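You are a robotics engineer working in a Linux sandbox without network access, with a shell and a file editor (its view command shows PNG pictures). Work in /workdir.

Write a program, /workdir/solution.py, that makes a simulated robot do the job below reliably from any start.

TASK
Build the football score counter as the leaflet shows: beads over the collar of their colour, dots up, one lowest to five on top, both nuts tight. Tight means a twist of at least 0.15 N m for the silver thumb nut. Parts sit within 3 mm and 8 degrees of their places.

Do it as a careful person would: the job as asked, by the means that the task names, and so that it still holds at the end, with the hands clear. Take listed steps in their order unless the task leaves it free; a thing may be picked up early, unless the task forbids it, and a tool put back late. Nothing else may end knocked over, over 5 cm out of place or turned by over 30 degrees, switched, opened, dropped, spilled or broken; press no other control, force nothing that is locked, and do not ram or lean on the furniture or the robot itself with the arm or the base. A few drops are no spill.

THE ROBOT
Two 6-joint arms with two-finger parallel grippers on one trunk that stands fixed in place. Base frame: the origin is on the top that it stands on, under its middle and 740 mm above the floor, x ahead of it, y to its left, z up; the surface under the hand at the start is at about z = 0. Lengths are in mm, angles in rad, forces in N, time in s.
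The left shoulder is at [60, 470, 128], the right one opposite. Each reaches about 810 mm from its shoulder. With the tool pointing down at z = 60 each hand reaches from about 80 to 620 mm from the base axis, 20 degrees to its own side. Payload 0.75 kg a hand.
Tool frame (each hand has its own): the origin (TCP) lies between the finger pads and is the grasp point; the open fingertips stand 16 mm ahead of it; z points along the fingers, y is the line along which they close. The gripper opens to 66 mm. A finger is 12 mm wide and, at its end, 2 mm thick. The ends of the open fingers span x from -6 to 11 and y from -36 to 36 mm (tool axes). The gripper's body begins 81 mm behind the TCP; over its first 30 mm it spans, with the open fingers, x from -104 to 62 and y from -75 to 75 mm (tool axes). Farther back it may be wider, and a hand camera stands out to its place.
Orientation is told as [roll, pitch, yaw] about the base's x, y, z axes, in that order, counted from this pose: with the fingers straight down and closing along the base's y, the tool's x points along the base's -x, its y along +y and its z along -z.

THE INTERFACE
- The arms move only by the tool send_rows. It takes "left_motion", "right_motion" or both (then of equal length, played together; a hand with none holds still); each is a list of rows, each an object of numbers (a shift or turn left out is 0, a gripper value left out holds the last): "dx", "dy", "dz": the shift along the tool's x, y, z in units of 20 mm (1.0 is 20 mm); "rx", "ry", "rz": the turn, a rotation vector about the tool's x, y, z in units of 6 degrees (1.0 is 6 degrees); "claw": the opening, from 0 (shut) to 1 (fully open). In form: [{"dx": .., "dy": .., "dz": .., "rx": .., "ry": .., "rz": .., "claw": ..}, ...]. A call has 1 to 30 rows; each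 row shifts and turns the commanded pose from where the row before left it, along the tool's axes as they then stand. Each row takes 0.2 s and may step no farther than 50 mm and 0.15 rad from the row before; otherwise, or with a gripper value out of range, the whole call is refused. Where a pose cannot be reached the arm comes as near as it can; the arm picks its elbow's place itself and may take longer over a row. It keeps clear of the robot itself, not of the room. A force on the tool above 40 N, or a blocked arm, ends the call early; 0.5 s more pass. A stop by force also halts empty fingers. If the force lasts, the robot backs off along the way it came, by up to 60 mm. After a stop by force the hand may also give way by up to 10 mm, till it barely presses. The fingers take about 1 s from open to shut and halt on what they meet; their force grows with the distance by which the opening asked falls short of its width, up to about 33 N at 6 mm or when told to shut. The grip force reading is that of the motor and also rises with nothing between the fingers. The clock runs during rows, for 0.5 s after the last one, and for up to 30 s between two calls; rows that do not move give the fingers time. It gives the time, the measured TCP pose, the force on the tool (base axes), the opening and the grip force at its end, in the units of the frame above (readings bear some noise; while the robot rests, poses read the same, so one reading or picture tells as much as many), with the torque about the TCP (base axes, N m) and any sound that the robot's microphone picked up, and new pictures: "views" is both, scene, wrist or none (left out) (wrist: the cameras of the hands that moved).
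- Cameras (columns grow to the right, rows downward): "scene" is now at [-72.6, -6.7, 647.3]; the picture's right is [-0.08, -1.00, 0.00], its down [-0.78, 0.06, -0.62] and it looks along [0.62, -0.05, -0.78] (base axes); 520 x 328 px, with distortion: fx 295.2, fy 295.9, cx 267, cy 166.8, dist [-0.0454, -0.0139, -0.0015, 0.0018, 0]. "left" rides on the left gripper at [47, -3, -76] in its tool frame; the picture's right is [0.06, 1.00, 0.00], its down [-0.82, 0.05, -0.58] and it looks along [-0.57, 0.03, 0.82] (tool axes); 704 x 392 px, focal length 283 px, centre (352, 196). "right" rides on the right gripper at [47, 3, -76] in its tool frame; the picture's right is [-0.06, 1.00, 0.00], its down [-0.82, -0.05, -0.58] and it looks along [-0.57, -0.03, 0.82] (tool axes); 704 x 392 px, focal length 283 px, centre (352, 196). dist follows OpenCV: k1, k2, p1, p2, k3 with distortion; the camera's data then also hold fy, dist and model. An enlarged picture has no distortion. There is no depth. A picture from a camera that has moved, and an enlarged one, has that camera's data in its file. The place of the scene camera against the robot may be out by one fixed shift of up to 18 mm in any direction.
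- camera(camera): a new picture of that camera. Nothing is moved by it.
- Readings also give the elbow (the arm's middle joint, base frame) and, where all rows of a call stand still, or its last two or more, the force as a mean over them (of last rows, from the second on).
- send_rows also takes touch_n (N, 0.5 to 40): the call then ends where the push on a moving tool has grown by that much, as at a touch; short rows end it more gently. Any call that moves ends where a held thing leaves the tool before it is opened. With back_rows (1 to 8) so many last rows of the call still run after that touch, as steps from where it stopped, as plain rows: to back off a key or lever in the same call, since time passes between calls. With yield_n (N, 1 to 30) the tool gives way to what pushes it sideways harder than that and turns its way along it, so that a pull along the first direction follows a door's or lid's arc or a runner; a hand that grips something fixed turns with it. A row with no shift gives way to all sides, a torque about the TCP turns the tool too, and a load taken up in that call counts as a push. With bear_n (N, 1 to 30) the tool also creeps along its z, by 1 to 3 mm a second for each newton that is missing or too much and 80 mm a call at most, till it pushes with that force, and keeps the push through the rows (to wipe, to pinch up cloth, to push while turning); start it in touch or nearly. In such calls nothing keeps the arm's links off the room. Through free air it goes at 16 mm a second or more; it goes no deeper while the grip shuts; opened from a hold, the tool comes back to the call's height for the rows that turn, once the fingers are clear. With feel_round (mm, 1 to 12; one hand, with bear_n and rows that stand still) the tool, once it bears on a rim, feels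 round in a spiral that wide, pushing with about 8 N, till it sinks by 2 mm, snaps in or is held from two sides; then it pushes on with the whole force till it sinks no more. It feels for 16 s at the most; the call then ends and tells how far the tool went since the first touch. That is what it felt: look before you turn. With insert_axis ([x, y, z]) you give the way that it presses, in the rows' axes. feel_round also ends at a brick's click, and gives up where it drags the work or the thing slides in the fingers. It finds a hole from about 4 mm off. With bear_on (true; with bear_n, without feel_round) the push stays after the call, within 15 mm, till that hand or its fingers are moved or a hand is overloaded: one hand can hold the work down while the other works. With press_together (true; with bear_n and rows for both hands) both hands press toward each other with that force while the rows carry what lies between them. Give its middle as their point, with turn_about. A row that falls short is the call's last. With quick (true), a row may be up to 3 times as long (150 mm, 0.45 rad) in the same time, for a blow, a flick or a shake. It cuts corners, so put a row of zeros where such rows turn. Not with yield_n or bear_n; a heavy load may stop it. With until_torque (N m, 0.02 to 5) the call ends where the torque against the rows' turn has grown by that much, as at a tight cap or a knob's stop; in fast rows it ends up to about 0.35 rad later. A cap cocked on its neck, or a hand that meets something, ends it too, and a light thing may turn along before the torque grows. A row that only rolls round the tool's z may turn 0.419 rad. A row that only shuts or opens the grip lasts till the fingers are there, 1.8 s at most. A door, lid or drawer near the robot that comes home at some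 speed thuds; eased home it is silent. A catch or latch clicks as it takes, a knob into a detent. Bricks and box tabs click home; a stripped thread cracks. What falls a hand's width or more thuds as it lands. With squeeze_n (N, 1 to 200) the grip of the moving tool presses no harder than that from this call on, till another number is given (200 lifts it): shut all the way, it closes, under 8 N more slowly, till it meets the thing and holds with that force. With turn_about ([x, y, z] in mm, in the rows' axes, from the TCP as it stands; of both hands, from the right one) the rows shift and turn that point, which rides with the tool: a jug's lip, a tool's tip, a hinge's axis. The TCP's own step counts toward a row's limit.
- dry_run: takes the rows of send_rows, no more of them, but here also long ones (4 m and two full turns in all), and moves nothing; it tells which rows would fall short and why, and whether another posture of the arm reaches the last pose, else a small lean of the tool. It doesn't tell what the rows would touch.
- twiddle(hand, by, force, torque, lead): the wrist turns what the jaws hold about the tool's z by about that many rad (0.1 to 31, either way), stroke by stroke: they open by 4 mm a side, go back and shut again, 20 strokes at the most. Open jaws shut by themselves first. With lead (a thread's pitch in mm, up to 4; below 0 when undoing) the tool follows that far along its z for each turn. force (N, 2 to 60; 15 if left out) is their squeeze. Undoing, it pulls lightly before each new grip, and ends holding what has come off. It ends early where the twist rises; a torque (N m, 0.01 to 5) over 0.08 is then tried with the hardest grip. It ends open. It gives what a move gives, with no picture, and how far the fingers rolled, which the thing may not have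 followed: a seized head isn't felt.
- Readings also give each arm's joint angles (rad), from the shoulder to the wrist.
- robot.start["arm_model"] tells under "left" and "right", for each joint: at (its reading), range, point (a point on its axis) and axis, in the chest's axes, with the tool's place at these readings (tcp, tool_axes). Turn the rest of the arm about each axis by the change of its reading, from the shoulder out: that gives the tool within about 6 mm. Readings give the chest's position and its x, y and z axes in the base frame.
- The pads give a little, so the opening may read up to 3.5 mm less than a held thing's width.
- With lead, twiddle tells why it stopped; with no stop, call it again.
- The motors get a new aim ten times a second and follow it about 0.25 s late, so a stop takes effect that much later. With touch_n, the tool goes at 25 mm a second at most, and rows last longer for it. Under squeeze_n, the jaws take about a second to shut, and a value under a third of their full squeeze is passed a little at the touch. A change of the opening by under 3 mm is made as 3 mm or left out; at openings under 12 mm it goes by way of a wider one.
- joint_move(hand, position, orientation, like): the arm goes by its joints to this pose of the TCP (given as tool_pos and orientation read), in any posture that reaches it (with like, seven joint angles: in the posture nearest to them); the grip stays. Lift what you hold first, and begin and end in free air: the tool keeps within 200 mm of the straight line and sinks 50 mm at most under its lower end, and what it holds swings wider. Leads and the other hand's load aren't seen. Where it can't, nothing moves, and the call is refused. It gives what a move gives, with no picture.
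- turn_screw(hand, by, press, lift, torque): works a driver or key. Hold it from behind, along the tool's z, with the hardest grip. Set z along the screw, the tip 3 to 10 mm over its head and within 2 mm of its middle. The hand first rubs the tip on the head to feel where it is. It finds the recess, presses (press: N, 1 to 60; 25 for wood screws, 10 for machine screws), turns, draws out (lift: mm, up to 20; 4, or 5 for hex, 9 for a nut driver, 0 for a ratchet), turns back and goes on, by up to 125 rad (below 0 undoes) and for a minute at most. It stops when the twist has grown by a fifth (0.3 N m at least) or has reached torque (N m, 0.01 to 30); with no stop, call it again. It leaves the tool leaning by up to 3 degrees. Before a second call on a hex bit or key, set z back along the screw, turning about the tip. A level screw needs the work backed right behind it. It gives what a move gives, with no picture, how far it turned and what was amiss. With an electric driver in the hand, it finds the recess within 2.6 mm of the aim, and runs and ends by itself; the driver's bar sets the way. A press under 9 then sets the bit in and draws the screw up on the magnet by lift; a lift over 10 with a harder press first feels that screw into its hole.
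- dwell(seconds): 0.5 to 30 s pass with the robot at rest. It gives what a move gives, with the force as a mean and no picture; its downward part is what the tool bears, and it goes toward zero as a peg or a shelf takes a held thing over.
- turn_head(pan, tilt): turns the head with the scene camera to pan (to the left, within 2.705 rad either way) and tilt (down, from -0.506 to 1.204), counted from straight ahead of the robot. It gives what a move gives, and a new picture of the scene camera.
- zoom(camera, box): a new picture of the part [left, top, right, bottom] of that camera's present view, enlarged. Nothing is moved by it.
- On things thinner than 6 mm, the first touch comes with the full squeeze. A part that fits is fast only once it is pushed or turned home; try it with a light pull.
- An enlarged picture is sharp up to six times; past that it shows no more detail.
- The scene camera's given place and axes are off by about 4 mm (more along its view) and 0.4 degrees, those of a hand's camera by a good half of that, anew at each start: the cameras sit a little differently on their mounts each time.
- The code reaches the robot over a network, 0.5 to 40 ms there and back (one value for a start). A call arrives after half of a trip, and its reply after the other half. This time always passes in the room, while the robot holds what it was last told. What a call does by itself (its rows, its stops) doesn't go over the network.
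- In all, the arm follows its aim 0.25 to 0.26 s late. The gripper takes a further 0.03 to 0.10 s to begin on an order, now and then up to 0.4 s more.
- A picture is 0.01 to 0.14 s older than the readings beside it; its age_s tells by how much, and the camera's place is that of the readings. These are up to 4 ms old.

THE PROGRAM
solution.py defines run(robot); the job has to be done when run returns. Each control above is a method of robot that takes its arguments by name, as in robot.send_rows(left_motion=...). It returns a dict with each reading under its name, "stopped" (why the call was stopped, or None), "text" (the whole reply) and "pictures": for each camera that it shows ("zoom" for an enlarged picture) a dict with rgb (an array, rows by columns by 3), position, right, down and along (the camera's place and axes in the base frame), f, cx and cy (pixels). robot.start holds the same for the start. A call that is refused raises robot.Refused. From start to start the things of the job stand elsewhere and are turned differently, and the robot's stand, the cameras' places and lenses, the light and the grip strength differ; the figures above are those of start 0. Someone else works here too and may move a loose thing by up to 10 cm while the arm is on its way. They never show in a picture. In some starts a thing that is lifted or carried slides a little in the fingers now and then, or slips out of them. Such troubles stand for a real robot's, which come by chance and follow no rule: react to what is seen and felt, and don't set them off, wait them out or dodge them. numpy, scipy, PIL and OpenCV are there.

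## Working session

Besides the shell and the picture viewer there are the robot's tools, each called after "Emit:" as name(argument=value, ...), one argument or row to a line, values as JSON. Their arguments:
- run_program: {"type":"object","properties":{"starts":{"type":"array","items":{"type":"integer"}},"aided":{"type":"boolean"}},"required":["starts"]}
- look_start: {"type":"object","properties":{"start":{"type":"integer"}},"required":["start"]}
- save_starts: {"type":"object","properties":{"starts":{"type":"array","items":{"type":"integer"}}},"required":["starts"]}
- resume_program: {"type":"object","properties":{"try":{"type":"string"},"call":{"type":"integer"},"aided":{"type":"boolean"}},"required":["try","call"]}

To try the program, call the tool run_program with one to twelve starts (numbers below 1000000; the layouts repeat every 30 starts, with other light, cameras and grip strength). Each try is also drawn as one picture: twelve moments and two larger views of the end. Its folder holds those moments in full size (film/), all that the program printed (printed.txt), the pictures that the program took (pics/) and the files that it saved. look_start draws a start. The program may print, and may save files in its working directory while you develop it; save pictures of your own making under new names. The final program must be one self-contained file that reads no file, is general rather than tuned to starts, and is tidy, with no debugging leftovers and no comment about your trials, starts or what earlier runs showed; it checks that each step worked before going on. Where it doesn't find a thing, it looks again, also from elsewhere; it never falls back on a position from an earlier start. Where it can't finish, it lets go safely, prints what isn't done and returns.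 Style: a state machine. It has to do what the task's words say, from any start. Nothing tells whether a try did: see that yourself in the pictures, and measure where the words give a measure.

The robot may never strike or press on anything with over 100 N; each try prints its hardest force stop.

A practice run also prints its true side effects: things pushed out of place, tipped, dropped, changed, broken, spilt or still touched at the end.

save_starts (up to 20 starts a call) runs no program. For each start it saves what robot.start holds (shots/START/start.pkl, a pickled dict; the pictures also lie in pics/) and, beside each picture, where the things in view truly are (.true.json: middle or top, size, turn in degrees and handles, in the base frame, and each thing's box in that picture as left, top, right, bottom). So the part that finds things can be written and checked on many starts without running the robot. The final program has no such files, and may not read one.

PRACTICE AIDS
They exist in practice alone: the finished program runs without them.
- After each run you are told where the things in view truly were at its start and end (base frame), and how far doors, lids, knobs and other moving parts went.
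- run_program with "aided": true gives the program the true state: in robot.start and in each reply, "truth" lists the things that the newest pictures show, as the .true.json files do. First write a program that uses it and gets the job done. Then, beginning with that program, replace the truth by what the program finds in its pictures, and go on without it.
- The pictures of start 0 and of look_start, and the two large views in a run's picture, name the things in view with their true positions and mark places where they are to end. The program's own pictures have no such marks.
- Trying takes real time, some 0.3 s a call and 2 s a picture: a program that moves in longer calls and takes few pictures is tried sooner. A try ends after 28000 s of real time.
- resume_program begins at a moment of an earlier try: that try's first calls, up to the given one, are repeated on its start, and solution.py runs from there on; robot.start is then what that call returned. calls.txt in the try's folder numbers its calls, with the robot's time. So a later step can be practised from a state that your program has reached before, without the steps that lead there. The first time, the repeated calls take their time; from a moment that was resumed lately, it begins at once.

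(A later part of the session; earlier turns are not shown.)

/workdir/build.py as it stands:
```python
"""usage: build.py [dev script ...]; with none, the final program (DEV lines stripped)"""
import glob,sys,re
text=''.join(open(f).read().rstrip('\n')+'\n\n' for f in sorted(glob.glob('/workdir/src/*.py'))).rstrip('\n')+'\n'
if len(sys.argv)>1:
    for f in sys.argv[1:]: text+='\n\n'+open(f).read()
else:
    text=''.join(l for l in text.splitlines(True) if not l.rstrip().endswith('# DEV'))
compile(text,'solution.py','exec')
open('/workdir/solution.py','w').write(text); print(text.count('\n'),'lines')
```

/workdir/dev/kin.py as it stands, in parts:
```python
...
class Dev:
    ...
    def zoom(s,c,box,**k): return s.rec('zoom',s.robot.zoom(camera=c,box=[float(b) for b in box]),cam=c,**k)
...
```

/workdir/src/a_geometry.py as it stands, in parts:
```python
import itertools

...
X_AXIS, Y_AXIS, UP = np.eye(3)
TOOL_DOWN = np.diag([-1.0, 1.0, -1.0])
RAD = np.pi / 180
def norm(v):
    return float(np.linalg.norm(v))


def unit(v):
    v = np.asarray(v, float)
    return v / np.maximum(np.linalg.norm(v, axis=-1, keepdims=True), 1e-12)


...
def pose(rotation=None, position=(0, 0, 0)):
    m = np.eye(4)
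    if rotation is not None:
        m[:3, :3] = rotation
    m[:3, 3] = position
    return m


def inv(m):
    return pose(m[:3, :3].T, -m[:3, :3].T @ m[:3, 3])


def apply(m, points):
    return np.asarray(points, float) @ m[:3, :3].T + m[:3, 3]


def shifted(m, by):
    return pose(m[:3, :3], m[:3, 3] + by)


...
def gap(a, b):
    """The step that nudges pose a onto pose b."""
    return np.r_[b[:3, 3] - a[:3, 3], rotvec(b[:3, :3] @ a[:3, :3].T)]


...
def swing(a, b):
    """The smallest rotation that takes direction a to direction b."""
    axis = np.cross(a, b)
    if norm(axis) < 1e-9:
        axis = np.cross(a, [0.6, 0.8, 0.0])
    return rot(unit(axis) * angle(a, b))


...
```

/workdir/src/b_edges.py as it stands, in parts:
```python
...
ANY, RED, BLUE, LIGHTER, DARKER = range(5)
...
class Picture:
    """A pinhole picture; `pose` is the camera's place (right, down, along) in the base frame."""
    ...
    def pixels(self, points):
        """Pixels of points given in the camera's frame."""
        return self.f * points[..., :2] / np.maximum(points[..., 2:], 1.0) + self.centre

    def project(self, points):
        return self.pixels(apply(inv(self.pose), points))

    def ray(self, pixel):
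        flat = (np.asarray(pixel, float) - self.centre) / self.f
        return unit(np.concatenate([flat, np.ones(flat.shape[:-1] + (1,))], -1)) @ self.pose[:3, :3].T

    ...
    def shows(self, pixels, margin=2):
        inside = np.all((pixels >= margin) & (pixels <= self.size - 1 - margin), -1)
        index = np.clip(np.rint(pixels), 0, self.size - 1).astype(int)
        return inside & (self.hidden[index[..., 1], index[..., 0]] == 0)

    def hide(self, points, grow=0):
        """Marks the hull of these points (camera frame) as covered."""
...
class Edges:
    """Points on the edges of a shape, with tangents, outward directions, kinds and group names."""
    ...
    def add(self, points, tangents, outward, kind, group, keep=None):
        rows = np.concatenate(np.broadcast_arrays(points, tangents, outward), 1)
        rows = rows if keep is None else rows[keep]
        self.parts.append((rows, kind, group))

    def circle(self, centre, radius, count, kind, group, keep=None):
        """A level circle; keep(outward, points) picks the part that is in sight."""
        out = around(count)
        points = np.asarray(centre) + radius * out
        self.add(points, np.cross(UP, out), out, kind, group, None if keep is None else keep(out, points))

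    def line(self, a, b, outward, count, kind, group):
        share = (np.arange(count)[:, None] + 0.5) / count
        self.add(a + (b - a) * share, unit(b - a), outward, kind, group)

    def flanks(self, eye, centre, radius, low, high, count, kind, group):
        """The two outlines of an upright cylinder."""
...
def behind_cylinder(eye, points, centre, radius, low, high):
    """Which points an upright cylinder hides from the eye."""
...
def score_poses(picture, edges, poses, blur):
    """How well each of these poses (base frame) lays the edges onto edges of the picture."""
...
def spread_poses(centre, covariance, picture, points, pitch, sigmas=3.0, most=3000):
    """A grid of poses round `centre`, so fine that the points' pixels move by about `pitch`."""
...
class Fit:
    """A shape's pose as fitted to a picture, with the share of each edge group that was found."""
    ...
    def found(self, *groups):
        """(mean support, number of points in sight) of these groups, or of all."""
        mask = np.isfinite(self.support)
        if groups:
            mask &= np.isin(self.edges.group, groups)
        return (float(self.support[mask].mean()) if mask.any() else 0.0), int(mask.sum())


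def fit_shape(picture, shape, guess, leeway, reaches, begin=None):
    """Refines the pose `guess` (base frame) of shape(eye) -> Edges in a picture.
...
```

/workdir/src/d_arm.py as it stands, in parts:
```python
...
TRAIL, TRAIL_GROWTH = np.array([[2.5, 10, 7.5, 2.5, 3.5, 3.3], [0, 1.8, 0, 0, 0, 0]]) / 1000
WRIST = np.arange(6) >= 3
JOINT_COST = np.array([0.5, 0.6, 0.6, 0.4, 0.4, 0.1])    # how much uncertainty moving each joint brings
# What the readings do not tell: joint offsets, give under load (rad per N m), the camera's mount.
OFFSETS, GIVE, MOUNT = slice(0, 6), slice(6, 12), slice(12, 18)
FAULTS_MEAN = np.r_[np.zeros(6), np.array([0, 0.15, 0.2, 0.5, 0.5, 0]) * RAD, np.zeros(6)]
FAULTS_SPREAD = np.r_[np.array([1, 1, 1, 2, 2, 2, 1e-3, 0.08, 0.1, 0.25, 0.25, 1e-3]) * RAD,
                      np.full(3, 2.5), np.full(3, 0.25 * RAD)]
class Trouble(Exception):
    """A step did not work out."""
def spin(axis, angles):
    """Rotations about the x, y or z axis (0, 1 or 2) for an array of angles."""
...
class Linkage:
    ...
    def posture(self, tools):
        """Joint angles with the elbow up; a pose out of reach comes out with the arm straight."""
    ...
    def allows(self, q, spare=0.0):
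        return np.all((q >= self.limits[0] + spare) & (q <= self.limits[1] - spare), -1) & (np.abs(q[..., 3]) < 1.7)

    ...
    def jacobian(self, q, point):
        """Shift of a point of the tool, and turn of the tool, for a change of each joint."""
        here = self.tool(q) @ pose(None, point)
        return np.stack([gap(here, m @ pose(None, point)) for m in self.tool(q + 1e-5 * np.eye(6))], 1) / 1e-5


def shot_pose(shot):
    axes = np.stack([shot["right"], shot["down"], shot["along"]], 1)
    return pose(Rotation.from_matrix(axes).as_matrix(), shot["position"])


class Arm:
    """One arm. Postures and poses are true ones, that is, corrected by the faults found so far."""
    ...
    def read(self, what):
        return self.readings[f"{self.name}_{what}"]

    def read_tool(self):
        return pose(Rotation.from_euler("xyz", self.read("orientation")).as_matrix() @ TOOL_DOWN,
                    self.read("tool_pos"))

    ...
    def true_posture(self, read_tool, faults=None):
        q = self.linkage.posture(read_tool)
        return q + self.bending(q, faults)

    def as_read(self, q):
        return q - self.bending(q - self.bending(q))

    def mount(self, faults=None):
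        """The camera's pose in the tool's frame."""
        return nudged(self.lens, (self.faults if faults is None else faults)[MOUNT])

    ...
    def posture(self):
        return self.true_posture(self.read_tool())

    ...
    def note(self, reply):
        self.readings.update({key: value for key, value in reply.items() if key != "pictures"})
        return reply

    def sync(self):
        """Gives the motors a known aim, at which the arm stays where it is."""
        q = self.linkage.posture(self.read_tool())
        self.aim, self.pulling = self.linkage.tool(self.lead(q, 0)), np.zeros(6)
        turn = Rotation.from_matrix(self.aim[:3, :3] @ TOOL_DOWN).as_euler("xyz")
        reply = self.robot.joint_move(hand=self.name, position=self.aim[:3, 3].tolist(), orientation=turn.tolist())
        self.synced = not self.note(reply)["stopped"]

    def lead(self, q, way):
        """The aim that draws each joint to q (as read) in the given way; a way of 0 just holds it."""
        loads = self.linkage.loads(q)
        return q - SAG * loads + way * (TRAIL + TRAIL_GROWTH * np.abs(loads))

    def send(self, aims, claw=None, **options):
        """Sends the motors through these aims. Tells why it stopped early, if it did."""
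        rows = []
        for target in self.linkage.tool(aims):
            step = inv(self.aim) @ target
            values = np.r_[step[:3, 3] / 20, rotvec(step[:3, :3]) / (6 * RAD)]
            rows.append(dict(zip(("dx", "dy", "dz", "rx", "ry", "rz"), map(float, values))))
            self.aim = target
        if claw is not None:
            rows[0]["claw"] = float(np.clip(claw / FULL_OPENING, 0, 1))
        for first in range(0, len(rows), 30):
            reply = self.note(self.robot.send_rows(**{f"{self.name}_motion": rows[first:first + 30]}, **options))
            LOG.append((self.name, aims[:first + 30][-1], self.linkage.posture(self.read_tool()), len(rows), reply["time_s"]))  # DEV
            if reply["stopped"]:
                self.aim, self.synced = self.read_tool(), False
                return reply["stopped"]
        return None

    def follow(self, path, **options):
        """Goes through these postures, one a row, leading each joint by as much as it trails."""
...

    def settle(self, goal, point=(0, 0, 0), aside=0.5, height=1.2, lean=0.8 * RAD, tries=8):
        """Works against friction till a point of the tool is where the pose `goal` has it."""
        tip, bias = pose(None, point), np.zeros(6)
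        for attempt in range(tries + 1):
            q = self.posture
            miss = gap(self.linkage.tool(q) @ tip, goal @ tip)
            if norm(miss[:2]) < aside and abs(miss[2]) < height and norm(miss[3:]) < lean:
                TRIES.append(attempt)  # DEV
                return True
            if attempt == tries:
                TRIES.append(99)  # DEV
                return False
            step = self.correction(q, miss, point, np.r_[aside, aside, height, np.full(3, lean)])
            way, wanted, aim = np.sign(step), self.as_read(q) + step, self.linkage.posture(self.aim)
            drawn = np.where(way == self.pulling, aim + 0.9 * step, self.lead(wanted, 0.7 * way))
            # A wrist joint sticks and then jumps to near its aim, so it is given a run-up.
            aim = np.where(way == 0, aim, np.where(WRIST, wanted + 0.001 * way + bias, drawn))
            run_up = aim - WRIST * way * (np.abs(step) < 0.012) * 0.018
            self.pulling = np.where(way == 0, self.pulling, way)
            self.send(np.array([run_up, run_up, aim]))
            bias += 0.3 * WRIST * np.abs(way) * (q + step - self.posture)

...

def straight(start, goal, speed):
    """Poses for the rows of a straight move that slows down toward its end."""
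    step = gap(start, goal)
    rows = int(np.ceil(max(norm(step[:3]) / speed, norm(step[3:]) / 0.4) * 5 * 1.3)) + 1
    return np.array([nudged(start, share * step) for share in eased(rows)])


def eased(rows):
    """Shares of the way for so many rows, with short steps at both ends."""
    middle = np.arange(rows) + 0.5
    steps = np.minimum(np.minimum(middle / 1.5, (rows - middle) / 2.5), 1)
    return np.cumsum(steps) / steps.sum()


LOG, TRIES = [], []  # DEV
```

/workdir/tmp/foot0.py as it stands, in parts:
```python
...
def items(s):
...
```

```bash
cd /workdir
python - <<'E'
s=open('src/d_arm.py').read()
a=s.index('    def settle(self'); b=s.index('def straight(')
s=s[:a]+'''    def settle(self, goal, point=(0, 0, 0), aside=0.5, height=1.0, tries=5):
        """Brings a point of the tool to where the pose `goal` has it. Each try comes from above with
        a run-up of all joints, so that friction acts alike and the last miss can be made up for."""
        tip, wanted = pose(None, point), self.linkage.posture(goal)
        way = np.array([1, 1, 1, -1, -1, 1])
        aim = self.lead(self.as_read(wanted), way)
        for attempt in range(tries + 1):
            miss = gap(self.tool @ tip, goal @ tip)
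            done = norm(miss[:2]) < aside and abs(miss[2]) < height and norm(miss[3:]) < 0.9 * RAD
            if done or attempt == tries:
                TRIES.append(attempt if done else 99)  # DEV
                return done
            if attempt:
                gain = np.repeat([1.0 if attempt == 1 else 0.7, 0.3], 3)
                aim = aim + np.linalg.solve(self.linkage.jacobian(wanted, point), gain * miss)
            self.step_to(self.lead(self.linkage.posture(self.linkage.tool(aim)), 0) * 0 + aim - way * RUN_UP)
            self.step_to(aim)
            self.pulling = way

    def look(self, at=None, span=None):
        """A picture of the hand's camera; with `at` and `span`, enlarged round these mm of the room."""
        if at is None:
            shot = self.robot.camera(camera=self.name)["pictures"][self.name]
        else:
            seen = apply(inv(self.tool @ self.mount()), at)
            box = zoom_box(self.robot.start["pictures"][self.name], seen, span)
            shot = self.robot.zoom(camera=self.name, box=box)["pictures"]["zoom"]
        picture = Picture(shot)
        picture.read_tool = picture.pose @ inv(self.lens)
        picture.tool = self.linkage.tool(self.true_posture(picture.read_tool))
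        picture.pose = picture.tool @ self.mount()
        for side in (-1, 1):
            finger = finger_points(self.opening, 80, 2.0) * [1, side, 1]
            picture.hide(apply(inv(self.mount()), finger), picture.f / 140)
        return picture


def zoom_box(shot, seen, span):
    """The part of a camera's view that shows `span` mm from top to bottom round a point of its frame."""
    size = np.array(shot["rgb"].shape[1::-1], float)
    depth = max(seen[2], 1.0)
    box = size * np.clip(shot["f"] * span / depth / size[1], 1 / 6, 1)
    corner = np.clip(shot["f"] * seen[:2] / depth + [shot["cx"], shot["cy"]] - box / 2, 0, size - box)
    return [float(value) for value in np.r_[corner, corner + box]]


def finger_points(opening, pitch, grow=0.0):
    """Points on the finger at the tool's +y side, a wedge that grows toward its root."""
    points = []
    for share in np.linspace(0, 1, int(78 / pitch) + 2):
        wide, thick = 6 + 22 * share + grow, 2.5 + 20 * share + grow
        points += [(x, opening / 2 + y, 16 + grow - 78 * share)
                   for x in np.linspace(-wide, wide, int(2 * wide / pitch) + 2) for y in (-grow, thick)]
    return np.array(points)


'''+s[b:]
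s=s.replace("self.step_to(self.lead(self.linkage.posture(self.linkage.tool(aim)), 0) * 0 + aim - way * RUN_UP)","self.step_to(aim - way * RUN_UP)")
a=s.index('    def sync(self'); b=s.index('    def lead(')
s=s[:a]+'''    def step_to(self, aim):
        """A short move by the joints. It is more exact than rows, and leaves the aim known."""
        self.aim = self.linkage.tool(aim)
        turn = Rotation.from_matrix(self.aim[:3, :3] @ TOOL_DOWN).as_euler("xyz")
        reply = self.robot.joint_move(hand=self.name, position=self.aim[:3, 3].tolist(), orientation=turn.tolist())
        self.synced = not self.note(reply)["stopped"]

    def sync(self):
        """Makes the aim known again after a stop, without moving the arm."""
        if not self.synced:
            self.pulling = np.zeros(6)
            self.step_to(self.lead(self.linkage.posture(self.read_tool()), 0))

'''+s[b:]
s=s.replace('''WRIST = np.arange(6) >= 3
JOINT_COST = np.array([0.5, 0.6, 0.6, 0.4, 0.4, 0.1])    # how much uncertainty moving each joint brings
''','''RUN_UP = np.array([13, 52, 30, 18, 22, 18]) / 1000
''')
s=s.replace('''            LOG.append((self.name, aims[:first + 30][-1], self.linkage.posture(self.read_tool()), len(rows), reply["time_s"]))  # DEV
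''','')
s=s.replace("LOG, TRIES = [], []  # DEV","TRIES = []  # DEV")
open('src/d_arm.py','w').write(s)
E
cat > src/e_room.py <<'E'

# ---------------------------------------------------------------- obstacles and routes

# The hand behind its fingers, as boxes in the tool's frame: rail, its two ends, camera, motor, wrist.
HAND_BOXES = np.array([[(-30, -76, -110), (28, 76, -81)], [(-30, -76, -81), (28, -16, -64)],
                       [(-30, 16, -81), (28, 76, -64)], [(25, -15, -100), (64, 15, -68)],
                       [(-128, -26, -155), (-25, 26, -98)], [(-35, -40, -230), (35, 40, -110)]], float)
LINK_RADIUS = 45.0
FAR = 30.0    # clearances are not told beyond this


class Block:
    """A box, or a cylinder along its own z, that the hands keep clear of."""

    def __init__(self, where, half, barrel=False):
        self.pose, self.half, self.barrel = where, np.asarray(half, float), barrel
        self.extent = np.abs(where[:3, :3]) @ self.half

    def distance(self, points):
        local = np.abs((points - self.pose[:3, 3]) @ self.pose[:3, :3])
        if self.barrel:
            beyond = np.stack([np.hypot(local[:, 0], local[:, 1]), local[:, 2]], 1) - self.half[1:]
        else:
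            beyond = local - self.half
        return np.linalg.norm(beyond.clip(0), axis=1) + beyond.max(1).clip(max=0)


def box_between(frame, low, high):
    return Block(frame @ pose(None, np.add(low, high) / 2), np.subtract(high, low) / 2)


def post(place, radius, low, high):
    return Block(pose(None, [place[0], place[1], (low + high) / 2]), [radius, radius, (high - low) / 2], True)


def box_points(low, high, pitch):
    """Points on the faces of a box."""
    grid = np.array(list(itertools.product(*[np.linspace(a, b, int((b - a) / pitch) + 2) for a, b in zip(low, high)])))
    return grid[np.any(np.isclose(grid, low) | np.isclose(grid, high), 1)]


@functools.lru_cache(64)
def hand_points(opening, pitch):
    finger = finger_points(opening, pitch * 0.7)
    return np.concatenate([finger, finger * [1, -1, 1]] + [box_points(*box, pitch) for box in HAND_BOXES])


def arm_blocks(arm):
    upper, fore, tool = arm.linkage.links(arm.posture)
    links = [Block(frame @ pose(None, [0, 0, length / 2]), [LINK_RADIUS, LINK_RADIUS, length / 2 + 30], True)
             for frame, length in ((upper, arm.linkage.upper), (fore, arm.linkage.fore))]
    fingers = [box_between(tool, (-w, -arm.opening / 2 - t, z - 26), (w, arm.opening / 2 + t, z))
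               for w, t, z in ((13, 9, 16), (21, 16, -10), (28, 23, -36))]
    return links + fingers + [box_between(tool, *box) for box in HAND_BOXES]


def clearance(arm, postures, blocks, opening=None, pitch=9, floor=0.0):
    """For each posture, how near the hand, what it holds and the forearm come to the blocks or the table."""
    _, fore, tool = arm.linkage.links(np.reshape(postures, (-1, 6)))
    local = hand_points(round(arm.opening if opening is None else opening), pitch)
    if arm.load is not None:
        local = np.concatenate([local, arm.load])
    hand = (local @ np.swapaxes(tool[:, :3, :3], 1, 2) + tool[:, None, :3, 3]).astype(np.float32)
    along = np.linspace(0, arm.linkage.fore, 11)[:, None] * fore[:, None, :3, 2] + fore[:, None, :3, 3]
    nearest = np.minimum(hand[..., 2].min(1) - floor, FAR)
    for points, radius in ((hand, 0.0), (along, LINK_RADIUS)):
        low, high = points.min(1) - FAR - radius, points.max(1) + FAR + radius
        for block in blocks:
            middle = block.pose[:3, 3]
            rows = np.flatnonzero(np.all((middle + block.extent > low) & (middle - block.extent < high), 1))
            some = points[rows]
            near = np.all(np.abs(some - middle) < block.extent + FAR + radius, -1)
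            if near.any():
                np.minimum.at(nearest, rows[np.nonzero(near)[0]], block.distance(some[near]) - radius)
    return nearest


def stride(arm, a, b):
    """Roughly the way (mm) that the tool goes between two postures, and the angle that it turns by."""
    tools = arm.linkage.tool(np.linspace(a, b, 7))
    turns = Rotation.from_matrix(np.swapaxes(tools[:-1, :3, :3], 1, 2) @ tools[1:, :3, :3]).magnitude()
    return 6 * np.linalg.norm(np.diff(tools[:, :3, 3], axis=0), axis=1).max(), 6 * turns.max()


def find_route(arm, goal, blocks, margin, opening=None):
    """Postures between which the arm can go straight by its joints, from its own to `goal`."""
    ends = np.array([arm.posture, goal])
    end_tools = arm.linkage.tool(ends)
    end_room = clearance(arm, ends, blocks, opening, 16)

    def free(a, b):
        way, turn = stride(arm, a, b)
        postures = np.linspace(a, b, int((way + 130 * turn) / 14) + 2)
        off = np.linalg.norm(arm.linkage.tool(postures)[:, None, :3, 3] - end_tools[:, :3, 3], axis=2)
        needed = np.minimum(margin, (end_room - 2 - 0.15 * np.abs(end_room) + 0.15 * off).min(1))
        return all(np.all(clearance(arm, postures[k::4], blocks, opening, 16) >= needed[k::4])
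                   for k in (2, 0, 1, 3) if k < len(postures))

    def length(a, b):
        return np.linalg.norm((a - b) * [450, 400, 300, 200, 200, 120], axis=-1)

    if free(*ends):
        return [goal]
    dice = np.random.default_rng(0)
    for scatter in (15, 50, 110):
        stops = []
        for end, other, tool in zip(ends, ends[::-1], end_tools):
            inward = unit((arm.linkage.shoulder - tool[:3, 3]) * [1, 1, 0])
            shifts = [UP * rise + inward * back + dice.normal(0, scatter, 3) * [1, 1, 0.3]
                      for rise in (30, 70, 120, 170, 220) for back in (0, 0, 40, 90, 160)]
            tried = arm.linkage.posture([shifted(tool, shift) for shift in shifts])
            tried[:, 2] = tried[:, 2].clip(arm.linkage.limits[0, 2] + 0.05)
            tried[:, 3:] += dice.uniform(0, scatter / 110, (len(tried), 1)) * (other - tried)[:, 3:]
            tried = tried[arm.linkage.allows(tried) & (clearance(arm, tried, blocks, opening, 16) >= margin)]
            stops.append([end] + [q for q in tried if free(end, q)])
        pairs = sorted(itertools.product(*stops), key=lambda p: length(ends[0], p[0]) + length(*p) + length(p[1], goal))
        for a, b in pairs[1:120]:
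            if free(a, b):
                return [q for q in (a, b) if min(length(q, ends)) > 0] + [goal]
    raise Trouble(f"the {arm.name} arm finds no free way")


def travel(arm, goal, blocks, margin=20.0, opening=None):
    """Takes the arm to a posture along a free route."""
    arm.sync()
    path = [arm.posture]
    for stop in find_route(arm, goal, blocks, margin, opening):
        way, turn = stride(arm, path[-1], stop)
        rows = int(max(way / 36, turn / 0.115) + 3)
        path += list(path[-1] + eased(rows)[:, None] * (stop - path[-1]))
    stopped = arm.follow(path[1:], claw=opening)
    if stopped:
        raise Trouble(f"the {arm.name} arm was stopped on its way: {stopped}")
E
sed -i 's/^import itertools/import functools\nimport itertools/' src/a_geometry.py
cat > src/c_shapes.py <<'E'

# ---------------------------------------------------------------- the shapes of the parts

# The foot's frame lies on the table under its middle; x points from the red rod to the blue one.
FOOT_HALF, FOOT_HEIGHT = np.array([60.0, 41.0]), 19.7
COLLAR_RADIUS, COLLAR_TOP = 22.17, 23.5
RODS = {"red": np.array([-32.0, 0, 0]), "blue": np.array([32.0, 0, 0])}
ROD_RADIUS, SHOULDER, THREAD_RADIUS, ROD_TOP = 4.96, 164.4, 3.0, 187.0
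BEAD_RADIUS, BEAD_HEIGHT = 16.0, 18.0
BAR_HALF = np.array([60.0, 18.0, 7.0])
NUT_RADIUS, NUT_HEIGHT = 14.0, 19.0


def foot_shape(eye, stacks=(0, 0), barred=False, tips=True):
    """Edges of the foot with so many beads on its red and its blue rod, and with or without the bar."""
    edges = Edges()
    for axis, side in itertools.product((0, 1), (-1, 1)):
        out, along = side * np.eye(3)[axis], np.eye(3)[1 - axis] * (FOOT_HALF[1 - axis] - 4)
        beyond = eye @ out - FOOT_HALF[axis]
        if beyond < 0 or beyond > 0.5 * eye[2]:
            middle = out * FOOT_HALF[axis] + UP * (FOOT_HEIGHT - 0.2 if beyond < 0 else 2.35)
            edges.line(middle - along, middle + along, out, int(FOOT_HALF[1 - axis] / 2), ANY, "box")
    piles = [COLLAR_TOP + count * BEAD_HEIGHT for count in stacks]
    for rod, kind, pile in zip(RODS.values(), (RED, BLUE), piles):
        edges.circle(rod + UP * COLLAR_TOP, COLLAR_RADIUS, 48, kind, "collar")
        if tips:
            bare = SHOULDER + 2 * BAR_HALF[2] * barred
            edges.flanks(eye, rod, ROD_RADIUS, max(60, pile + 4), SHOULDER - 2, 24, ANY, "rod")
            edges.flanks(eye, rod, THREAD_RADIUS, bare + 1.5, ROD_TOP - 2, 8 if barred else 12, ANY, "tip")
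            edges.circle(rod + UP * SHOULDER, ROD_RADIUS, 24, ANY, "shoulder")
            edges.circle(rod + UP * (ROD_TOP - 1.29), 2.9, 20, ANY, "tip", lambda out, _: out @ (eye - rod) < 0)
            edges.circle(rod + UP * ROD_TOP, 1.98, 16, ANY, "tip")

    def in_sight(points, groups):
        seen = np.ones(len(points), bool)
        for rod, count, pile in zip(RODS.values(), stacks, piles):
            own = np.linalg.norm((points - rod)[:, :2], axis=1) < 5.5
            seen &= own | ~behind_cylinder(eye, points, rod, ROD_RADIUS + 1, 0, ROD_TOP)
            seen &= (groups != "shoulder") | ~behind_cylinder(eye, points, rod, 3.3, SHOULDER, ROD_TOP)
            if count:
                seen &= ~behind_cylinder(eye, points, rod, BEAD_RADIUS + 1.5, COLLAR_TOP, pile)
        for level in SHOULDER + BAR_HALF[2] * np.arange(3) if barred else ():
            crossing = points + (eye - points) * (level - points[:, 2:]) / (eye[2] - points[:, 2:])
            seen &= (points[:, 2] > level) | np.any(np.abs(crossing[:, :2]) > BAR_HALF[:2] + 2, 1)
        return seen

    return edges.done(in_sight)
E
cat > src/f_foot.py <<'E'

# ---------------------------------------------------------------- finding the foot, calibrating on it


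def colour_mask(picture, colour):
    _, a, b = np.moveaxis(picture.lab, -1, 0)
    return (a > 20) & (a > 0.9 * b) if colour == "red" else b < -12


def blobs(mask, least):
    """Centres and areas of the patches of a mask that have at least so many pixels."""
    count, _, stats, centres = cv2.connectedComponentsWithStats(mask.astype(np.uint8))
    return [(centres[k], stats[k, 4]) for k in range(1, count) if stats[k, 4] >= least]


def standing(x, y, yaw):
    return pose(spin(2, yaw), [x, y, 0])


def yaw_of(where):
    return float(np.arctan2(where[1, 0], where[0, 0]))


def fit_foot(picture, guess, leeway, stacks=(0, 0), barred=False):
    """Fits the foot's base, seeks the rods' ends from there, and fits the whole."""
    whole = functools.partial(foot_shape, stacks=stacks, barred=barred)
    pixel = picture.f / 283
    base = fit_shape(picture, functools.partial(whole, tips=False), guess, leeway, [8 * pixel, 4 * pixel, 3])
    doubt = np.linalg.inv(base.information / 16 + np.diag(np.asarray(leeway, float) ** -2))
    ends = whole(apply(inv(base.pose), picture.pose[:3, 3]))
    high = (ends.points[:, 2] > 100) & picture.shows(picture.project(apply(base.pose, ends.points)))
    if high.sum() < 10:
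        return base
    ends.points, ends.tangents = ends.points[high], ends.tangents[high]
    poses, off, pitch = spread_poses(base.pose, doubt, picture, ends.points, 1.5 * pixel)
    best = poses[np.argmax(score_poses(picture, ends, poses, max(1, round(pitch / 2))) - 0.005 * off ** 2)]
    return fit_shape(picture, whole, guess, leeway, [3 * pixel, 2 * pixel, 3], best)


def aim_at_collars(picture, guess):
    """The guess of the foot, swung round the camera onto the likeliest pair of red and blue patches."""
    red, blue = (picture.project(apply(guess, rod + UP * COLLAR_TOP)) for rod in RODS.values())
    least = 0.04 * norm(red - blue) ** 2
    pairs = itertools.product(*[[centre for centre, _ in blobs(colour_mask(picture, c), least)] for c in RODS])
    pair = min(pairs, key=lambda p: norm(p[0] - red) + norm(p[1] - blue) + 3 * norm(p[0] - p[1] - red + blue),
               default=(red, blue))
    turn = swing(picture.ray((red + blue) / 2), picture.ray((pair[0] + pair[1]) / 2))
    return pose(turn @ guess[:3, :3], picture.pose[:3, 3] + turn @ (guess[:3, 3] - picture.pose[:3, 3]))


class Sighting:
    """The foot as one picture of a hand's camera showed it."""

    def __init__(self, arm, picture, fit):
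        self.arm, self.read_tool = arm, picture.read_tool
        self.seen = inv(picture.pose) @ fit.pose
        lever = np.eye(6)
        lever[:3, 3:] = np.cross(np.eye(3), fit.pose[:3, 3] - picture.pose[:3, 3]).T
        noise = np.linalg.inv(fit.information) + lever @ np.diag(np.repeat([0.25, 0.07 * RAD], 3) ** 2) @ lever.T
        self.weight = np.linalg.inv(np.linalg.cholesky(noise))

    def miss(self, faults, foot):
        tool = self.arm.linkage.tool(self.arm.true_posture(self.read_tool, faults))
        return self.weight @ gap(tool @ self.arm.mount(faults) @ self.seen, foot)


def solve_faults(arms, sightings, foot):
    """Finds the arms' faults and the foot's pose from the sightings. Tells how far each one is off."""
    place = np.r_[foot[:2, 3], yaw_of(foot)]

    def unpack(values):
        faults = FAULTS_MEAN + FAULTS_SPREAD * values[3:].reshape(len(arms), -1)
        return dict(zip(arms, faults)), standing(*(place + values[:3] * [15, 15, 0.03]))

    def misses(values):
        faults, where = unpack(values)
        each = np.array([s.miss(faults[s.arm], where) for s in sightings])
        return each / (1 + (each ** 2).mean(1, keepdims=True) / 9) ** 0.25

    first = np.r_[0, 0, 0, np.concatenate([(arm.faults - FAULTS_MEAN) / FAULTS_SPREAD for arm in arms])]
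    result = least_squares(lambda values: np.r_[misses(values).ravel(), values], first, max_nfev=12, ftol=1e-4)
    faults, where = unpack(result.x)
    for arm in arms:
        arm.faults = faults[arm]
    DOUBT[:] = [np.sqrt(np.diag(np.linalg.inv(result.jac.T @ result.jac)))[3:].reshape(len(arms), -1) * FAULTS_SPREAD]  # DEV
    return where, np.sqrt((misses(result.x) ** 2).mean(1))


def view_postures(arm, foot, roll, lean, aside, distance):
    """Postures that show the foot between the fingers, the wanted one first. The camera's line of sight
    leans away from the shoulder and aside, and the hand is rolled round that line."""
    target = foot[:3, 3] + 70 * UP
    outward = np.arctan2(*(target - arm.linkage.shoulder)[1::-1])
    in_tool = unit(arm.lens[:3, :3] @ [0, -0.27, 1])
    tools = []
    for more_lean, nearer, turned in itertools.product((0, 10, -10, 20, 30), (0, 30, -40), (0, 25, -25)):
        sight = spin(2, outward) @ spin(0, aside * RAD) @ spin(1, -(lean + more_lean) * RAD) @ TOOL_DOWN
        turn = sight @ spin(2, (roll + turned) * RAD) @ swing(in_tool, UP)
        tools.append(pose(turn, target - (distance - nearer) * sight[:, 2] - turn @ arm.lens[:3, 3]))
    postures = arm.linkage.posture(tools)
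    return postures[arm.linkage.allows(postures, 0.05)]


DOUBT = []  # DEV
E
cat > tmp/views.py <<'E'
exec(open('/workdir/dev/load.py').read())
class R: pass
def truth(s):
    T={}
    for c in ('scene','left','right'):
        for t in json.load(open(f'/workdir/shots/{s}/pics/000_{c}.true.json'))['things']: T[(t['name'],tuple(t['centre']))]=t
    return list(T.values())
def fake(s):
    r=R(); r.start=pickle.load(open(f'/workdir/shots/{s}/start.pkl','rb')); rd=dict(r.start); return [Arm(r,h,rd) for h in('left','right')]
if __name__=='__main__':
  for s in range(30):
    for t in truth(s):
        if 'leaflet' in t['name']: print(s,t['centre'],t['size'],t['yaw'],t['tilt'],t['foot_top_z'])
  print({t['name'] for s in range(30) for t in truth(s)})
E
python tmp/views.py
```

```text
3 [564.0, -21.0, 133.0] [420.0, 193.0, 265.0] -87.0 0 [0.0, 265.0]
6 [522.0, -18.0, 133.0] [420.0, 193.0, 265.0] -90.0 0 [0.0, 265.0]
10 [494.0, -71.0, 133.0] [420.0, 193.0, 265.0] -89.0 0 [0.0, 265.0]
11 [560.0, -52.0, 133.0] [420.0, 193.0, 265.0] -87.0 0 [0.0, 265.0]
16 [597.0, -47.0, 133.0] [420.0, 193.0, 265.0] -87.0 0 [0.0, 265.0]
17 [541.0, 41.0, 133.0] [420.0, 193.0, 265.0] -95.0 0 [0.0, 265.0]
19 [489.0, -16.0, 133.0] [420.0, 193.0, 265.0] -90.0 0 [0.0, 265.0]
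23 [487.0, 28.0, 133.0] [420.0, 193.0, 265.0] -87.0 0 [0.0, 265.0]
{'red number one bead', 'red number four bead', 'blue number two bead', 'red number five bead', 'red bead board', 'blue bead board', 'table football ball', 'blue number three bead', 'red number three bead', 'red number two bead', 'counter end bar', 'blue number four bead', 'blue number five bead', 'silver thumb nut', 'score counter leaflet', 'score counter foot', 'blue number one bead'}
```

```bash
cd /workdir && cat > tmp/v2.py <<'E'
__name__='x'; exec(open('/workdir/tmp/views.py').read())
import time
def blocks_of(s,foot):
    return [box_between(foot,(-60,-41,0),(60,41,24))]+[post(apply(foot,r),5,0,187) for r in RODS.values()]+[post((0,0),70,0,700)]
def ev(V):
    out=[];T=0;miss=0
    for s in(0,5,18,19,25):
        t=[t for t in truth(s) if 'foot' in t['name']][0]; foot=standing(*t['centre'][:2],t['yaw']*RAD); arms=fake(s); S=[]
        for arm in arms:
            arm.faults=FAULTS_MEAN.copy(); last=None
            for v in V:
                Q=view_postures(arm,foot,*v); Q=Q[clearance(arm,Q,blocks_of(s,foot),66,16)>=FAR] if len(Q) else Q
                if not len(Q): miss+=1; continue
                q=Q[0]
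                if last is not None: w,tn=stride(arm,last,q); T+=max(w/36,tn/.115)*.2+1
                last=q
                class P: pass
                P.read_tool=arm.linkage.tool(arm.as_read(q)); P.pose=arm.linkage.tool(q)@arm.mount()
                F=Fit(foot,np.diag(np.r_[[.2]*3,[.002]*3]**-2),None,None); S.append(Sighting(arm,P,F))
        t0=time.time(); solve_faults(arms,S,foot); out.append(DOUBT[0].mean(0))
    o=np.mean(out,0); print(len(V),'missing',miss,'time/arm',round(T/10,1),'off',o[:6]/RAD,'mount',o[12:15],o[15:]/RAD,round(time.time()-t0,1))
ev([(0,20,0,260),(-100,25,0,270),(100,25,0,270),(0,62,-20,260),(0,55,35,260)])
ev([(-110,25,0,270),(-40,60,-25,250),(0,15,0,260),(40,60,25,250),(110,25,0,270)])
ev([(-110,25,0,270),(-40,60,25,250),(0,15,0,260),(40,60,-25,250),(110,25,0,270)])
ev([(-130,25,0,270),(-50,65,0,250),(0,15,-30,260),(0,15,30,260),(50,65,0,250),(130,25,0,270)])
ev([(-110,25,0,270),(-20,70,0,230),(0,15,0,260),(110,25,0,270)])
E
python tmp/v2.py
```

```text
5 missing 0 time/arm 20.3 off [0.08 0.23 0.35 0.05 0.08 0.27] mount [0.42 0.39 0.5 ] [0.06 0.07 0.25] 0.5
5 missing 1 time/arm 13.8 off [0.07 0.24 0.3  0.05 0.07 0.27] mount [0.42 0.37 0.5 ] [0.06 0.07 0.25] 0.4
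5 missing 0 time/arm 14.4 off [0.09 0.25 0.39 0.06 0.09 0.27] mount [0.36 0.39 0.53] [0.06 0.06 0.25] 0.5
6 missing 3 time/arm 16.7 off [0.07 0.19 0.33 0.05 0.06 0.26] mount [0.32 0.35 0.44] [0.06 0.06 0.25] 0.5
4 missing 0 time/arm 12.5 off [0.1  0.3  0.39 0.08 0.08 0.29] mount [0.43 0.4  0.61] [0.08 0.07 0.25] 0.4
```

```bash
cd /workdir && cat > dev/common.py <<'E'
import pickle,os,time
np.set_printoptions(precision=1,suppress=True,linewidth=190)
CALIBRATION_VIEWS=[(-110,25,0,270),(-40,60,-25,250),(0,15,0,260),(40,60,25,250),(110,25,0,270)]
class Dev:
    def __init__(s,robot):
        s.robot=robot; s.rd={k:v for k,v in robot.start.items() if k!='pictures'}
        s.arms=[Arm(robot,h,s.rd) for h in('left','right')]; s.T={}; s.log=[]; s.n=0; s.fixed=[post((0,0),70,0,700)]
        s.see(robot.start)
    def see(s,r):
        for t in r.get('truth',[]): s.T[t['name']+('L' if 'nut' in t['name'] and t['centre'][1]>0 else '')]=t
    def blocks(s,arm,skip=None):
        B=s.fixed+sum([arm_blocks(a) for a in s.arms if a is not arm],[])
        for n,t in s.T.items():
            c=np.array(t['centre']); W=pose(spin(2,t['yaw']*RAD),c)
            if n==skip: continue
            if 'foot' in n: B+=[box_between(s.foot,(-60,-41,0),(60,41,24))]+[post(apply(s.foot,r),5,0,187) for r in RODS.values()]
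            elif 'leaflet' in n: B.append(Block(W@pose(spin(0,-27*RAD),[0,-96+67+18,133-10-133]),[210,20,155]))
            elif 'board' in n: B.append(Block(pose(W[:3,:3],[c[0],c[1],4]),[110,95,4]))
            else: B.append(Block(W,np.array(t['size'])/2+[0,0,t['tilt']/5]))
        return B
    def park(s,arm,first=False):
        q=arm.linkage.posture(pose(TOOL_DOWN,[280,430*np.sign(arm.linkage.shoulder[1]),250]))
        travel(arm,q,[post((300,0),300,0,185)] if first else s.blocks(arm),20)
    def begin(s):
        for a in s.arms: s.park(a,True)
        r=s.robot.turn_head(pan=0,tilt=1.0); s.see(r); s.scene=r['pictures']['scene']
        t=s.T['score counter foot']; s.foot=standing(*t['centre'][:2],t['yaw']*RAD); s.true_foot=s.foot
    def calibrate(s):
        S=[]
        for arm in s.arms:
            got=0
            for v in CALIBRATION_VIEWS:
                B=s.blocks(arm); Q=view_postures(arm,s.foot,*v)
                if len(Q): Q=Q[clearance(arm,Q,B,66,16)>=FAR]
                if not len(Q): print('no view',v); continue
                travel(arm,Q[0],B,28); pic=arm.look()
                g=aim_at_collars(pic,s.foot); fit=fit_foot(pic,g,[20,20,20,.05,.05,.1])
                s.log.append(dict(kind='cal',arm=arm.name,read_tool=pic.read_tool,found=(fit.found('box'),fit.found('collar'),fit.found('rod','tip'))))
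                if fit.found()[0]<.45: print('poor',fit.found()); continue
                S.append(Sighting(arm,pic,fit)); s.foot,off=solve_faults(s.arms,S,s.foot)
            s.park(arm)
        print('cal',off,gap(s.foot,s.true_foot)/[1,1,1,RAD,RAD,RAD],round(s.rd['time_s']))
E
cat > dev/exp2.py <<'E'
def run(robot):
    d=Dev(robot); d.begin()
    for top in(105,186):
        for left in(45,180,315): d.see(robot.zoom(camera='scene',box=[left,top,left+173.3,top+109.3]))
    d.see(robot.zoom(camera='scene',box=[130,10,390,174]))
    sc=Picture(d.scene); K=np.array([[d.scene['f'],0,d.scene['cx']],[0,d.scene['fy'],d.scene['cy']],[0,0,1]])
    names=[n for n in d.T if any(k in n for k in('number','nut','end bar','foot'))]
    for n in names:
        r=robot.zoom(camera='scene',box=zoom_box(d.scene,apply(inv(sc.pose),d.T[n]['centre']),260 if 'foot' in n else 10)); d.log.append(dict(kind='scene',name=n))
    d.calibrate()
    for arm in d.arms:
        mine=[n for n in names if 'foot' not in n and (d.T[n]['centre'][1]>0)==(arm.name=='left')]
        while mine:
            n=min(mine,key=lambda n:norm(d.T[n]['centre']-arm.tool[:3,3])); mine.remove(n); c=np.array(d.T[n]['centre']); B=d.blocks(arm)
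            X=[]
            for y in np.arange(24)*15*RAD:
                for t in(0,-20,20):
                    R=spin(2,y)@spin(1,t*RAD)@TOOL_DOWN; X.append(pose(R,c-R[:,2]*60))
            Q=arm.linkage.posture(X); Q=Q[arm.linkage.allows(Q,.05)]
            if not len(Q): print('far',n); continue
            cl=clearance(arm,Q,B,66,16); q=Q[np.argmax(np.minimum(cl,22)-3*np.abs(Q-arm.posture).sum(1))]
            if cl.max()<12: print('tight',n); continue
            try: travel(arm,q,B)
            except Trouble as e: print(n,e); continue
            pic=arm.look(c,110 if 'bar' in n else 60); d.log.append(dict(kind='close',name=n,arm=arm.name,pose=pic.pose,tool=pic.tool))
        d.park(arm)
    pickle.dump(dict(log=d.log,T=d.T,foot=d.foot,faults=[a.faults for a in d.arms],start={k:v for k,v in robot.start.items()}),open('log.pkl','wb'))
E
python build.py dev/common.py dev/exp2.py
```

```text
973 lines
```

Emit:
run_program(
  starts=[0,23],
  aided=true,
)

```text
start 0: the program crashed; ended at 25 s after 36 calls; force stops 0; side effects: none; picture: runs/017_start0/film.png
truly, at the start (base frame, mm): score counter foot middle [305.0, 29.0, 94.0], turned -93.0 degrees; red number one bead middle [259.0, 191.0, 17.0], turned -169.0 degrees; red number two bead middle [236.0, 254.0, 17.0], turned -174.0 degrees; red number three bead middle [431.0, 325.0, 15.0], turned 11.0 degrees; red number four bead middle [478.0, 122.0, 9.0], turned -42.0 degrees; red number five bead middle [320.0, 247.0, 17.0], turned -31.0 degrees; blue number one bead middle [228.0, -228.0, 15.0], turned 44.0 degrees; blue number two bead middle [390.0, -247.0, 17.0], turned 97.0 degrees; blue number three bead middle [383.0, -177.0, 17.0], turned 83.0 degrees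; blue number four bead middle [423.0, -116.0, 17.0], turned 60.0 degrees; blue number five bead middle [314.0, -284.0, 17.0], turned -127.0 degrees; counter end bar middle [395.0, 230.0, 23.0], turned -90.0 degrees; silver thumb nut middle [405.0, 111.0, 12.0], turned 44.0 degrees; silver thumb nut middle [226.0, -287.0, 12.0], turned -26.0 degrees; red bead board middle [330.0, 230.0, 8.0], turned -90.0 degrees; blue bead board middle [330.0, -190.0, 4.0], turned -90.0 degrees
truly, at the end (base frame, mm): score counter foot middle [305.0, 29.0, 94.0], turned -93.0 degrees; red number one bead middle [259.0, 191.0, 17.0], turned -169.0 degrees; red number two bead middle [236.0, 254.0, 17.0], turned -174.0 degrees; red number four bead middle [478.0, 122.0, 9.0], turned -42.0 degrees; red number five bead middle [320.0, 247.0, 17.0], turned -31.0 degrees; blue number one bead middle [228.0, -228.0, 15.0], turned 44.0 degrees; blue number two bead middle [390.0, -247.0, 17.0], turned 97.0 degrees; blue number three bead middle [383.0, -177.0, 17.0], turned 83.0 degrees; blue number four bead middle [423.0, -116.0, 17.0], turned 60.0 degrees; blue number five bead middle [314.0, -284.0, 17.0], turned -127.0 degrees; silver thumb nut middle [405.0, 111.0, 12.0], turned 44.0 degrees; silver thumb nut middle [226.0, -287.0, 12.0], turned -26.0 degrees; table football ball middle [364.0, -431.0, 22.0], turned 125.0 degrees; red bead board middle [330.0, 230.0, 8.0], turned -90.0 degrees; small ball dish middle [364.0, -431.0, 10.0], turned -55.0 degrees; blue bead board middle [330.0, -190.0, 4.0], turned -90.0 degrees
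Traceback (most recent call last):
  File "solution.py", line 956, in run
    d.calibrate()
    ~~~~~~~~~~~^^
  File "solution.py", line 938, in calibrate
    travel(arm,Q[0],B,28); pic=arm.look()
    ~~~~~~^^^^^^^^^^^^^^^
  File "solution.py", line 793, in travel
    stopped = arm.follow(path[1:], claw=opening)
  File "solution.py", line 585, in follow
    return self.send(self.lead(path, np.array(ways)), **options)
           ~~~~~~~~~^^^^^^^^^^^^^^^^^^^^^^^^^^^^^^^^^^^^^^^^^^^^
  File "solution.py", line 570, in send
    reply = self.note(self.robot.send_rows(**{f"{self.name}_motion": rows[first:first + 30]}, **options))
                      ~~~~~~~~~~~~~~~~~~~~^^^^^^^^^^^^^^^^^^^^^^^^^^^^^^^^^^^^^^^^^^^^^^^^^^^^^^^^^^^^^^
Refused: row 1 steps farther than a row can; nothing moved

start 23: the program crashed; ended at 9 s after 27 calls; force stops 0; side effects: none; picture: runs/017_start23/film.png
truly, at the start (base frame, mm): score counter foot middle [189.0, 46.0, 94.0], turned 7.0 degrees; red number one bead middle [180.0, 161.0, 17.0], turned -45.0 degrees; red number two bead middle [160.0, 331.0, 17.0], turned 58.0 degrees; red number three bead middle [221.0, 271.0, 17.0], turned 166.0 degrees; red number four bead middle [368.0, 291.0, 9.0], turned -35.0 degrees; red number five bead middle [129.0, 246.0, 15.0], turned 22.0 degrees; blue number one bead middle [218.0, -88.0, 17.0], turned 98.0 degrees; blue number two bead middle [287.0, -106.0, 17.0], turned -54.0 degrees; blue number three bead middle [212.0, -293.0, 17.0], turned -173.0 degrees; blue number four bead middle [126.0, -97.0, 14.0], turned -81.0 degrees; blue number five bead middle [237.0, -226.0, 17.0], turned -136.0 degrees; counter end bar middle [295.0, 230.0, 23.0],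 turned -90.0 degrees; silver thumb nut middle [301.0, 112.0, 10.0], turned -84.0 degrees; silver thumb nut middle [100.0, -322.0, 10.0], turned 163.0 degrees; score counter leaflet middle [487.0, 28.0, 133.0], turned -87.0 degrees; red bead board middle [230.0, 230.0, 8.0], turned -90.0 degrees
truly, at the end (base frame, mm): score counter foot middle [189.0, 46.0, 94.0], turned 7.0 degrees; red number one bead middle [180.0, 161.0, 17.0], turned -45.0 degrees; red number two bead middle [160.0, 331.0, 17.0], turned 58.0 degrees; red number three bead middle [221.0, 271.0, 17.0], turned 166.0 degrees; red number four bead middle [368.0, 291.0, 9.0], turned -35.0 degrees; red number five bead middle [129.0, 246.0, 15.0], turned 22.0 degrees; blue number one bead middle [218.0, -88.0, 17.0], turned 98.0 degrees; blue number two bead middle [287.0, -106.0, 17.0], turned -54.0 degrees; blue number three bead middle [212.0, -293.0, 17.0], turned -173.0 degrees; blue number four bead middle [126.0, -97.0, 14.0], turned -81.0 degrees; blue number five bead middle [237.0, -226.0, 17.0], turned -136.0 degrees; counter end bar middle [295.0, 230.0, 23.0], turned -90.0 degrees; silver thumb nut middle [301.0, 112.0, 10.0], turned -84.0 degrees; silver thumb nut middle [100.0, -322.0, 10.0], turned 163.0 degrees; table football ball middle [275.0, -374.0, 22.0], turned 125.0 degrees; red-striped towel middle [296.0, 471.0, 20.0], its own corners [[391.0, 548.0, 2.0], [324.0, 463.0, 1.0], [233.0, 393.0, 1.0], [249.0, 580.0, 1.0]], 24% lying open
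Traceback (most recent call last):
  File "solution.py", line 956, in run
    d.calibrate()
    ~~~~~~~~~~~^^
  File "solution.py", line 935, in calibrate
    B=s.blocks(arm); Q=view_postures(arm,s.foot,*v)
  File "solution.py", line 916, in blocks
    c=np.array(t['centre']); W=pose(spin(2,t['yaw']*RAD),c)
                                           ~^^^^^^^
KeyError: 'yaw'
```

```bash
cd /workdir && tail -n 12 runs/017_start0/calls.txt; ls runs/017_start0/pics | tail -n 6; python - <<'E'
import json,glob
print(json.load(open(sorted(glob.glob('/workdir/runs/017_start0/pics/*left.json'))[-1])))
E
```

```text
24 9.8 s zoom
25 9.8 s zoom
26 9.8 s zoom
27 9.9 s zoom
28 13.0 s send_rows
29 13.0 s camera
30 16.5 s send_rows
31 16.5 s camera
32 21.6 s send_rows
33 21.6 s camera
34 24.4 s send_rows
35 24.4 s camera
033_left.json
033_left.png
036_left.json
036_left.png
038_left.json
038_left.png
{'position': [199.2, 133.2, 244.1], 'right': [0.6547, 0.5851, 0.4787], 'down': [0.0592, -0.671, 0.7391], 'along': [0.7536, -0.4554, -0.4739], 'f': 283.2, 'cx': 352.0, 'cy': 196.0, 'age_s': 0.037}
```

```bash
cd /workdir && cat > tmp/dbg.py <<'E'
__name__='x'; exec(open('/workdir/tmp/views.py').read())
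t=[t for t in truth(0) if 'foot' in t['name']][0]; foot=standing(*t['centre'][:2],t['yaw']*RAD); arm=fake(0)[0]
for v in [(-110,25,0,270),(-40,60,-25,250),(0,15,0,260),(40,60,25,250),(110,25,0,270)]:
    Q=view_postures(arm,foot,*v); print(Q[0],arm.linkage.tool(Q[0])[:3,3])
d=json.load(open('runs/017_start0/pics/038_left.json')); print(arm.linkage.posture(shot_pose(d)@inv(arm.lens)))
d=json.load(open('runs/017_start0/pics/033_left.json')); print(arm.linkage.posture(shot_pose(d)@inv(arm.lens)))
E
python tmp/dbg.py; ls runs/017_start0/pics | grep left; cat runs/017_start0/printed.txt | head
```

```text
[-0.82 -0.1   1.81 -0.54  1.01 -1.41] [278.7  110.71 232.85]
[-0.49 -0.08  2.29 -1.28  0.98  0.63] [284.   171.48 148.86]
[-1.05  0.55  0.72 -0.02  1.96  0.01] [292.95  53.42 242.  ]
[-1.62 -0.1   2.27  1.23  0.95 -0.56] [196.6  121.95 151.06]
[-1.31 -0.07  1.76  0.52  1.07  1.43] [249.82  92.08 233.9 ]
[-1.34  0.11  1.66  0.63  1.29 -0.49]
[-0.47 -0.06  2.28 -1.29  1.01  0.6 ]
000_left.json
000_left.png
030_left.json
030_left.png
033_left.json
033_left.png
036_left.json
036_left.png
038_left.json
038_left.png
Traceback (most recent call last):
  File "solution.py", line 956, in run
    d.calibrate()
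    ~~~~~~~~~~~^^
  File "solution.py", line 938, in calibrate
    travel(arm,Q[0],B,28); pic=arm.look()
```

```bash
cd /workdir && python - <<'E'
s=open('src/d_arm.py').read()
s=s.replace('''        self.readings.update({key''','''        odd = {k: v for k, v in reply.items() if k not in self.robot.start and v}  # DEV
        if odd or reply["stopped"]: print("REPLY", reply["time_s"], self.name, reply["stopped"], odd)  # DEV
        self.readings.update({key''')
s=s.replace('''            if reply["stopped"]:
                self.aim, self.synced''','''            if norm(self.read_tool()[:3, 3] - self.linkage.tool(aims[:first + 30][-1])[:3, 3]) > 45: print("OFF", reply["text"], aims[-1], self.posture)  # DEV
            if reply["stopped"]:
                self.aim, self.synced''')
open('src/d_arm.py','w').write(s)
s=open('dev/common.py').read()
s=s.replace("        for t in r.get('truth',[]): s.T","        for t in r.get('truth',[]):\n            if 'yaw' not in t: t=dict(t,yaw=0,tilt=0,size=[200,200,40])\n            s.T")
open('dev/common.py','w').write(s)
E
cat > dev/exp3.py <<'E'
def run(robot):
    d=Dev(robot); d.begin(); d.calibrate()
E
python build.py dev/common.py dev/exp3.py
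```

```text
953 lines
```

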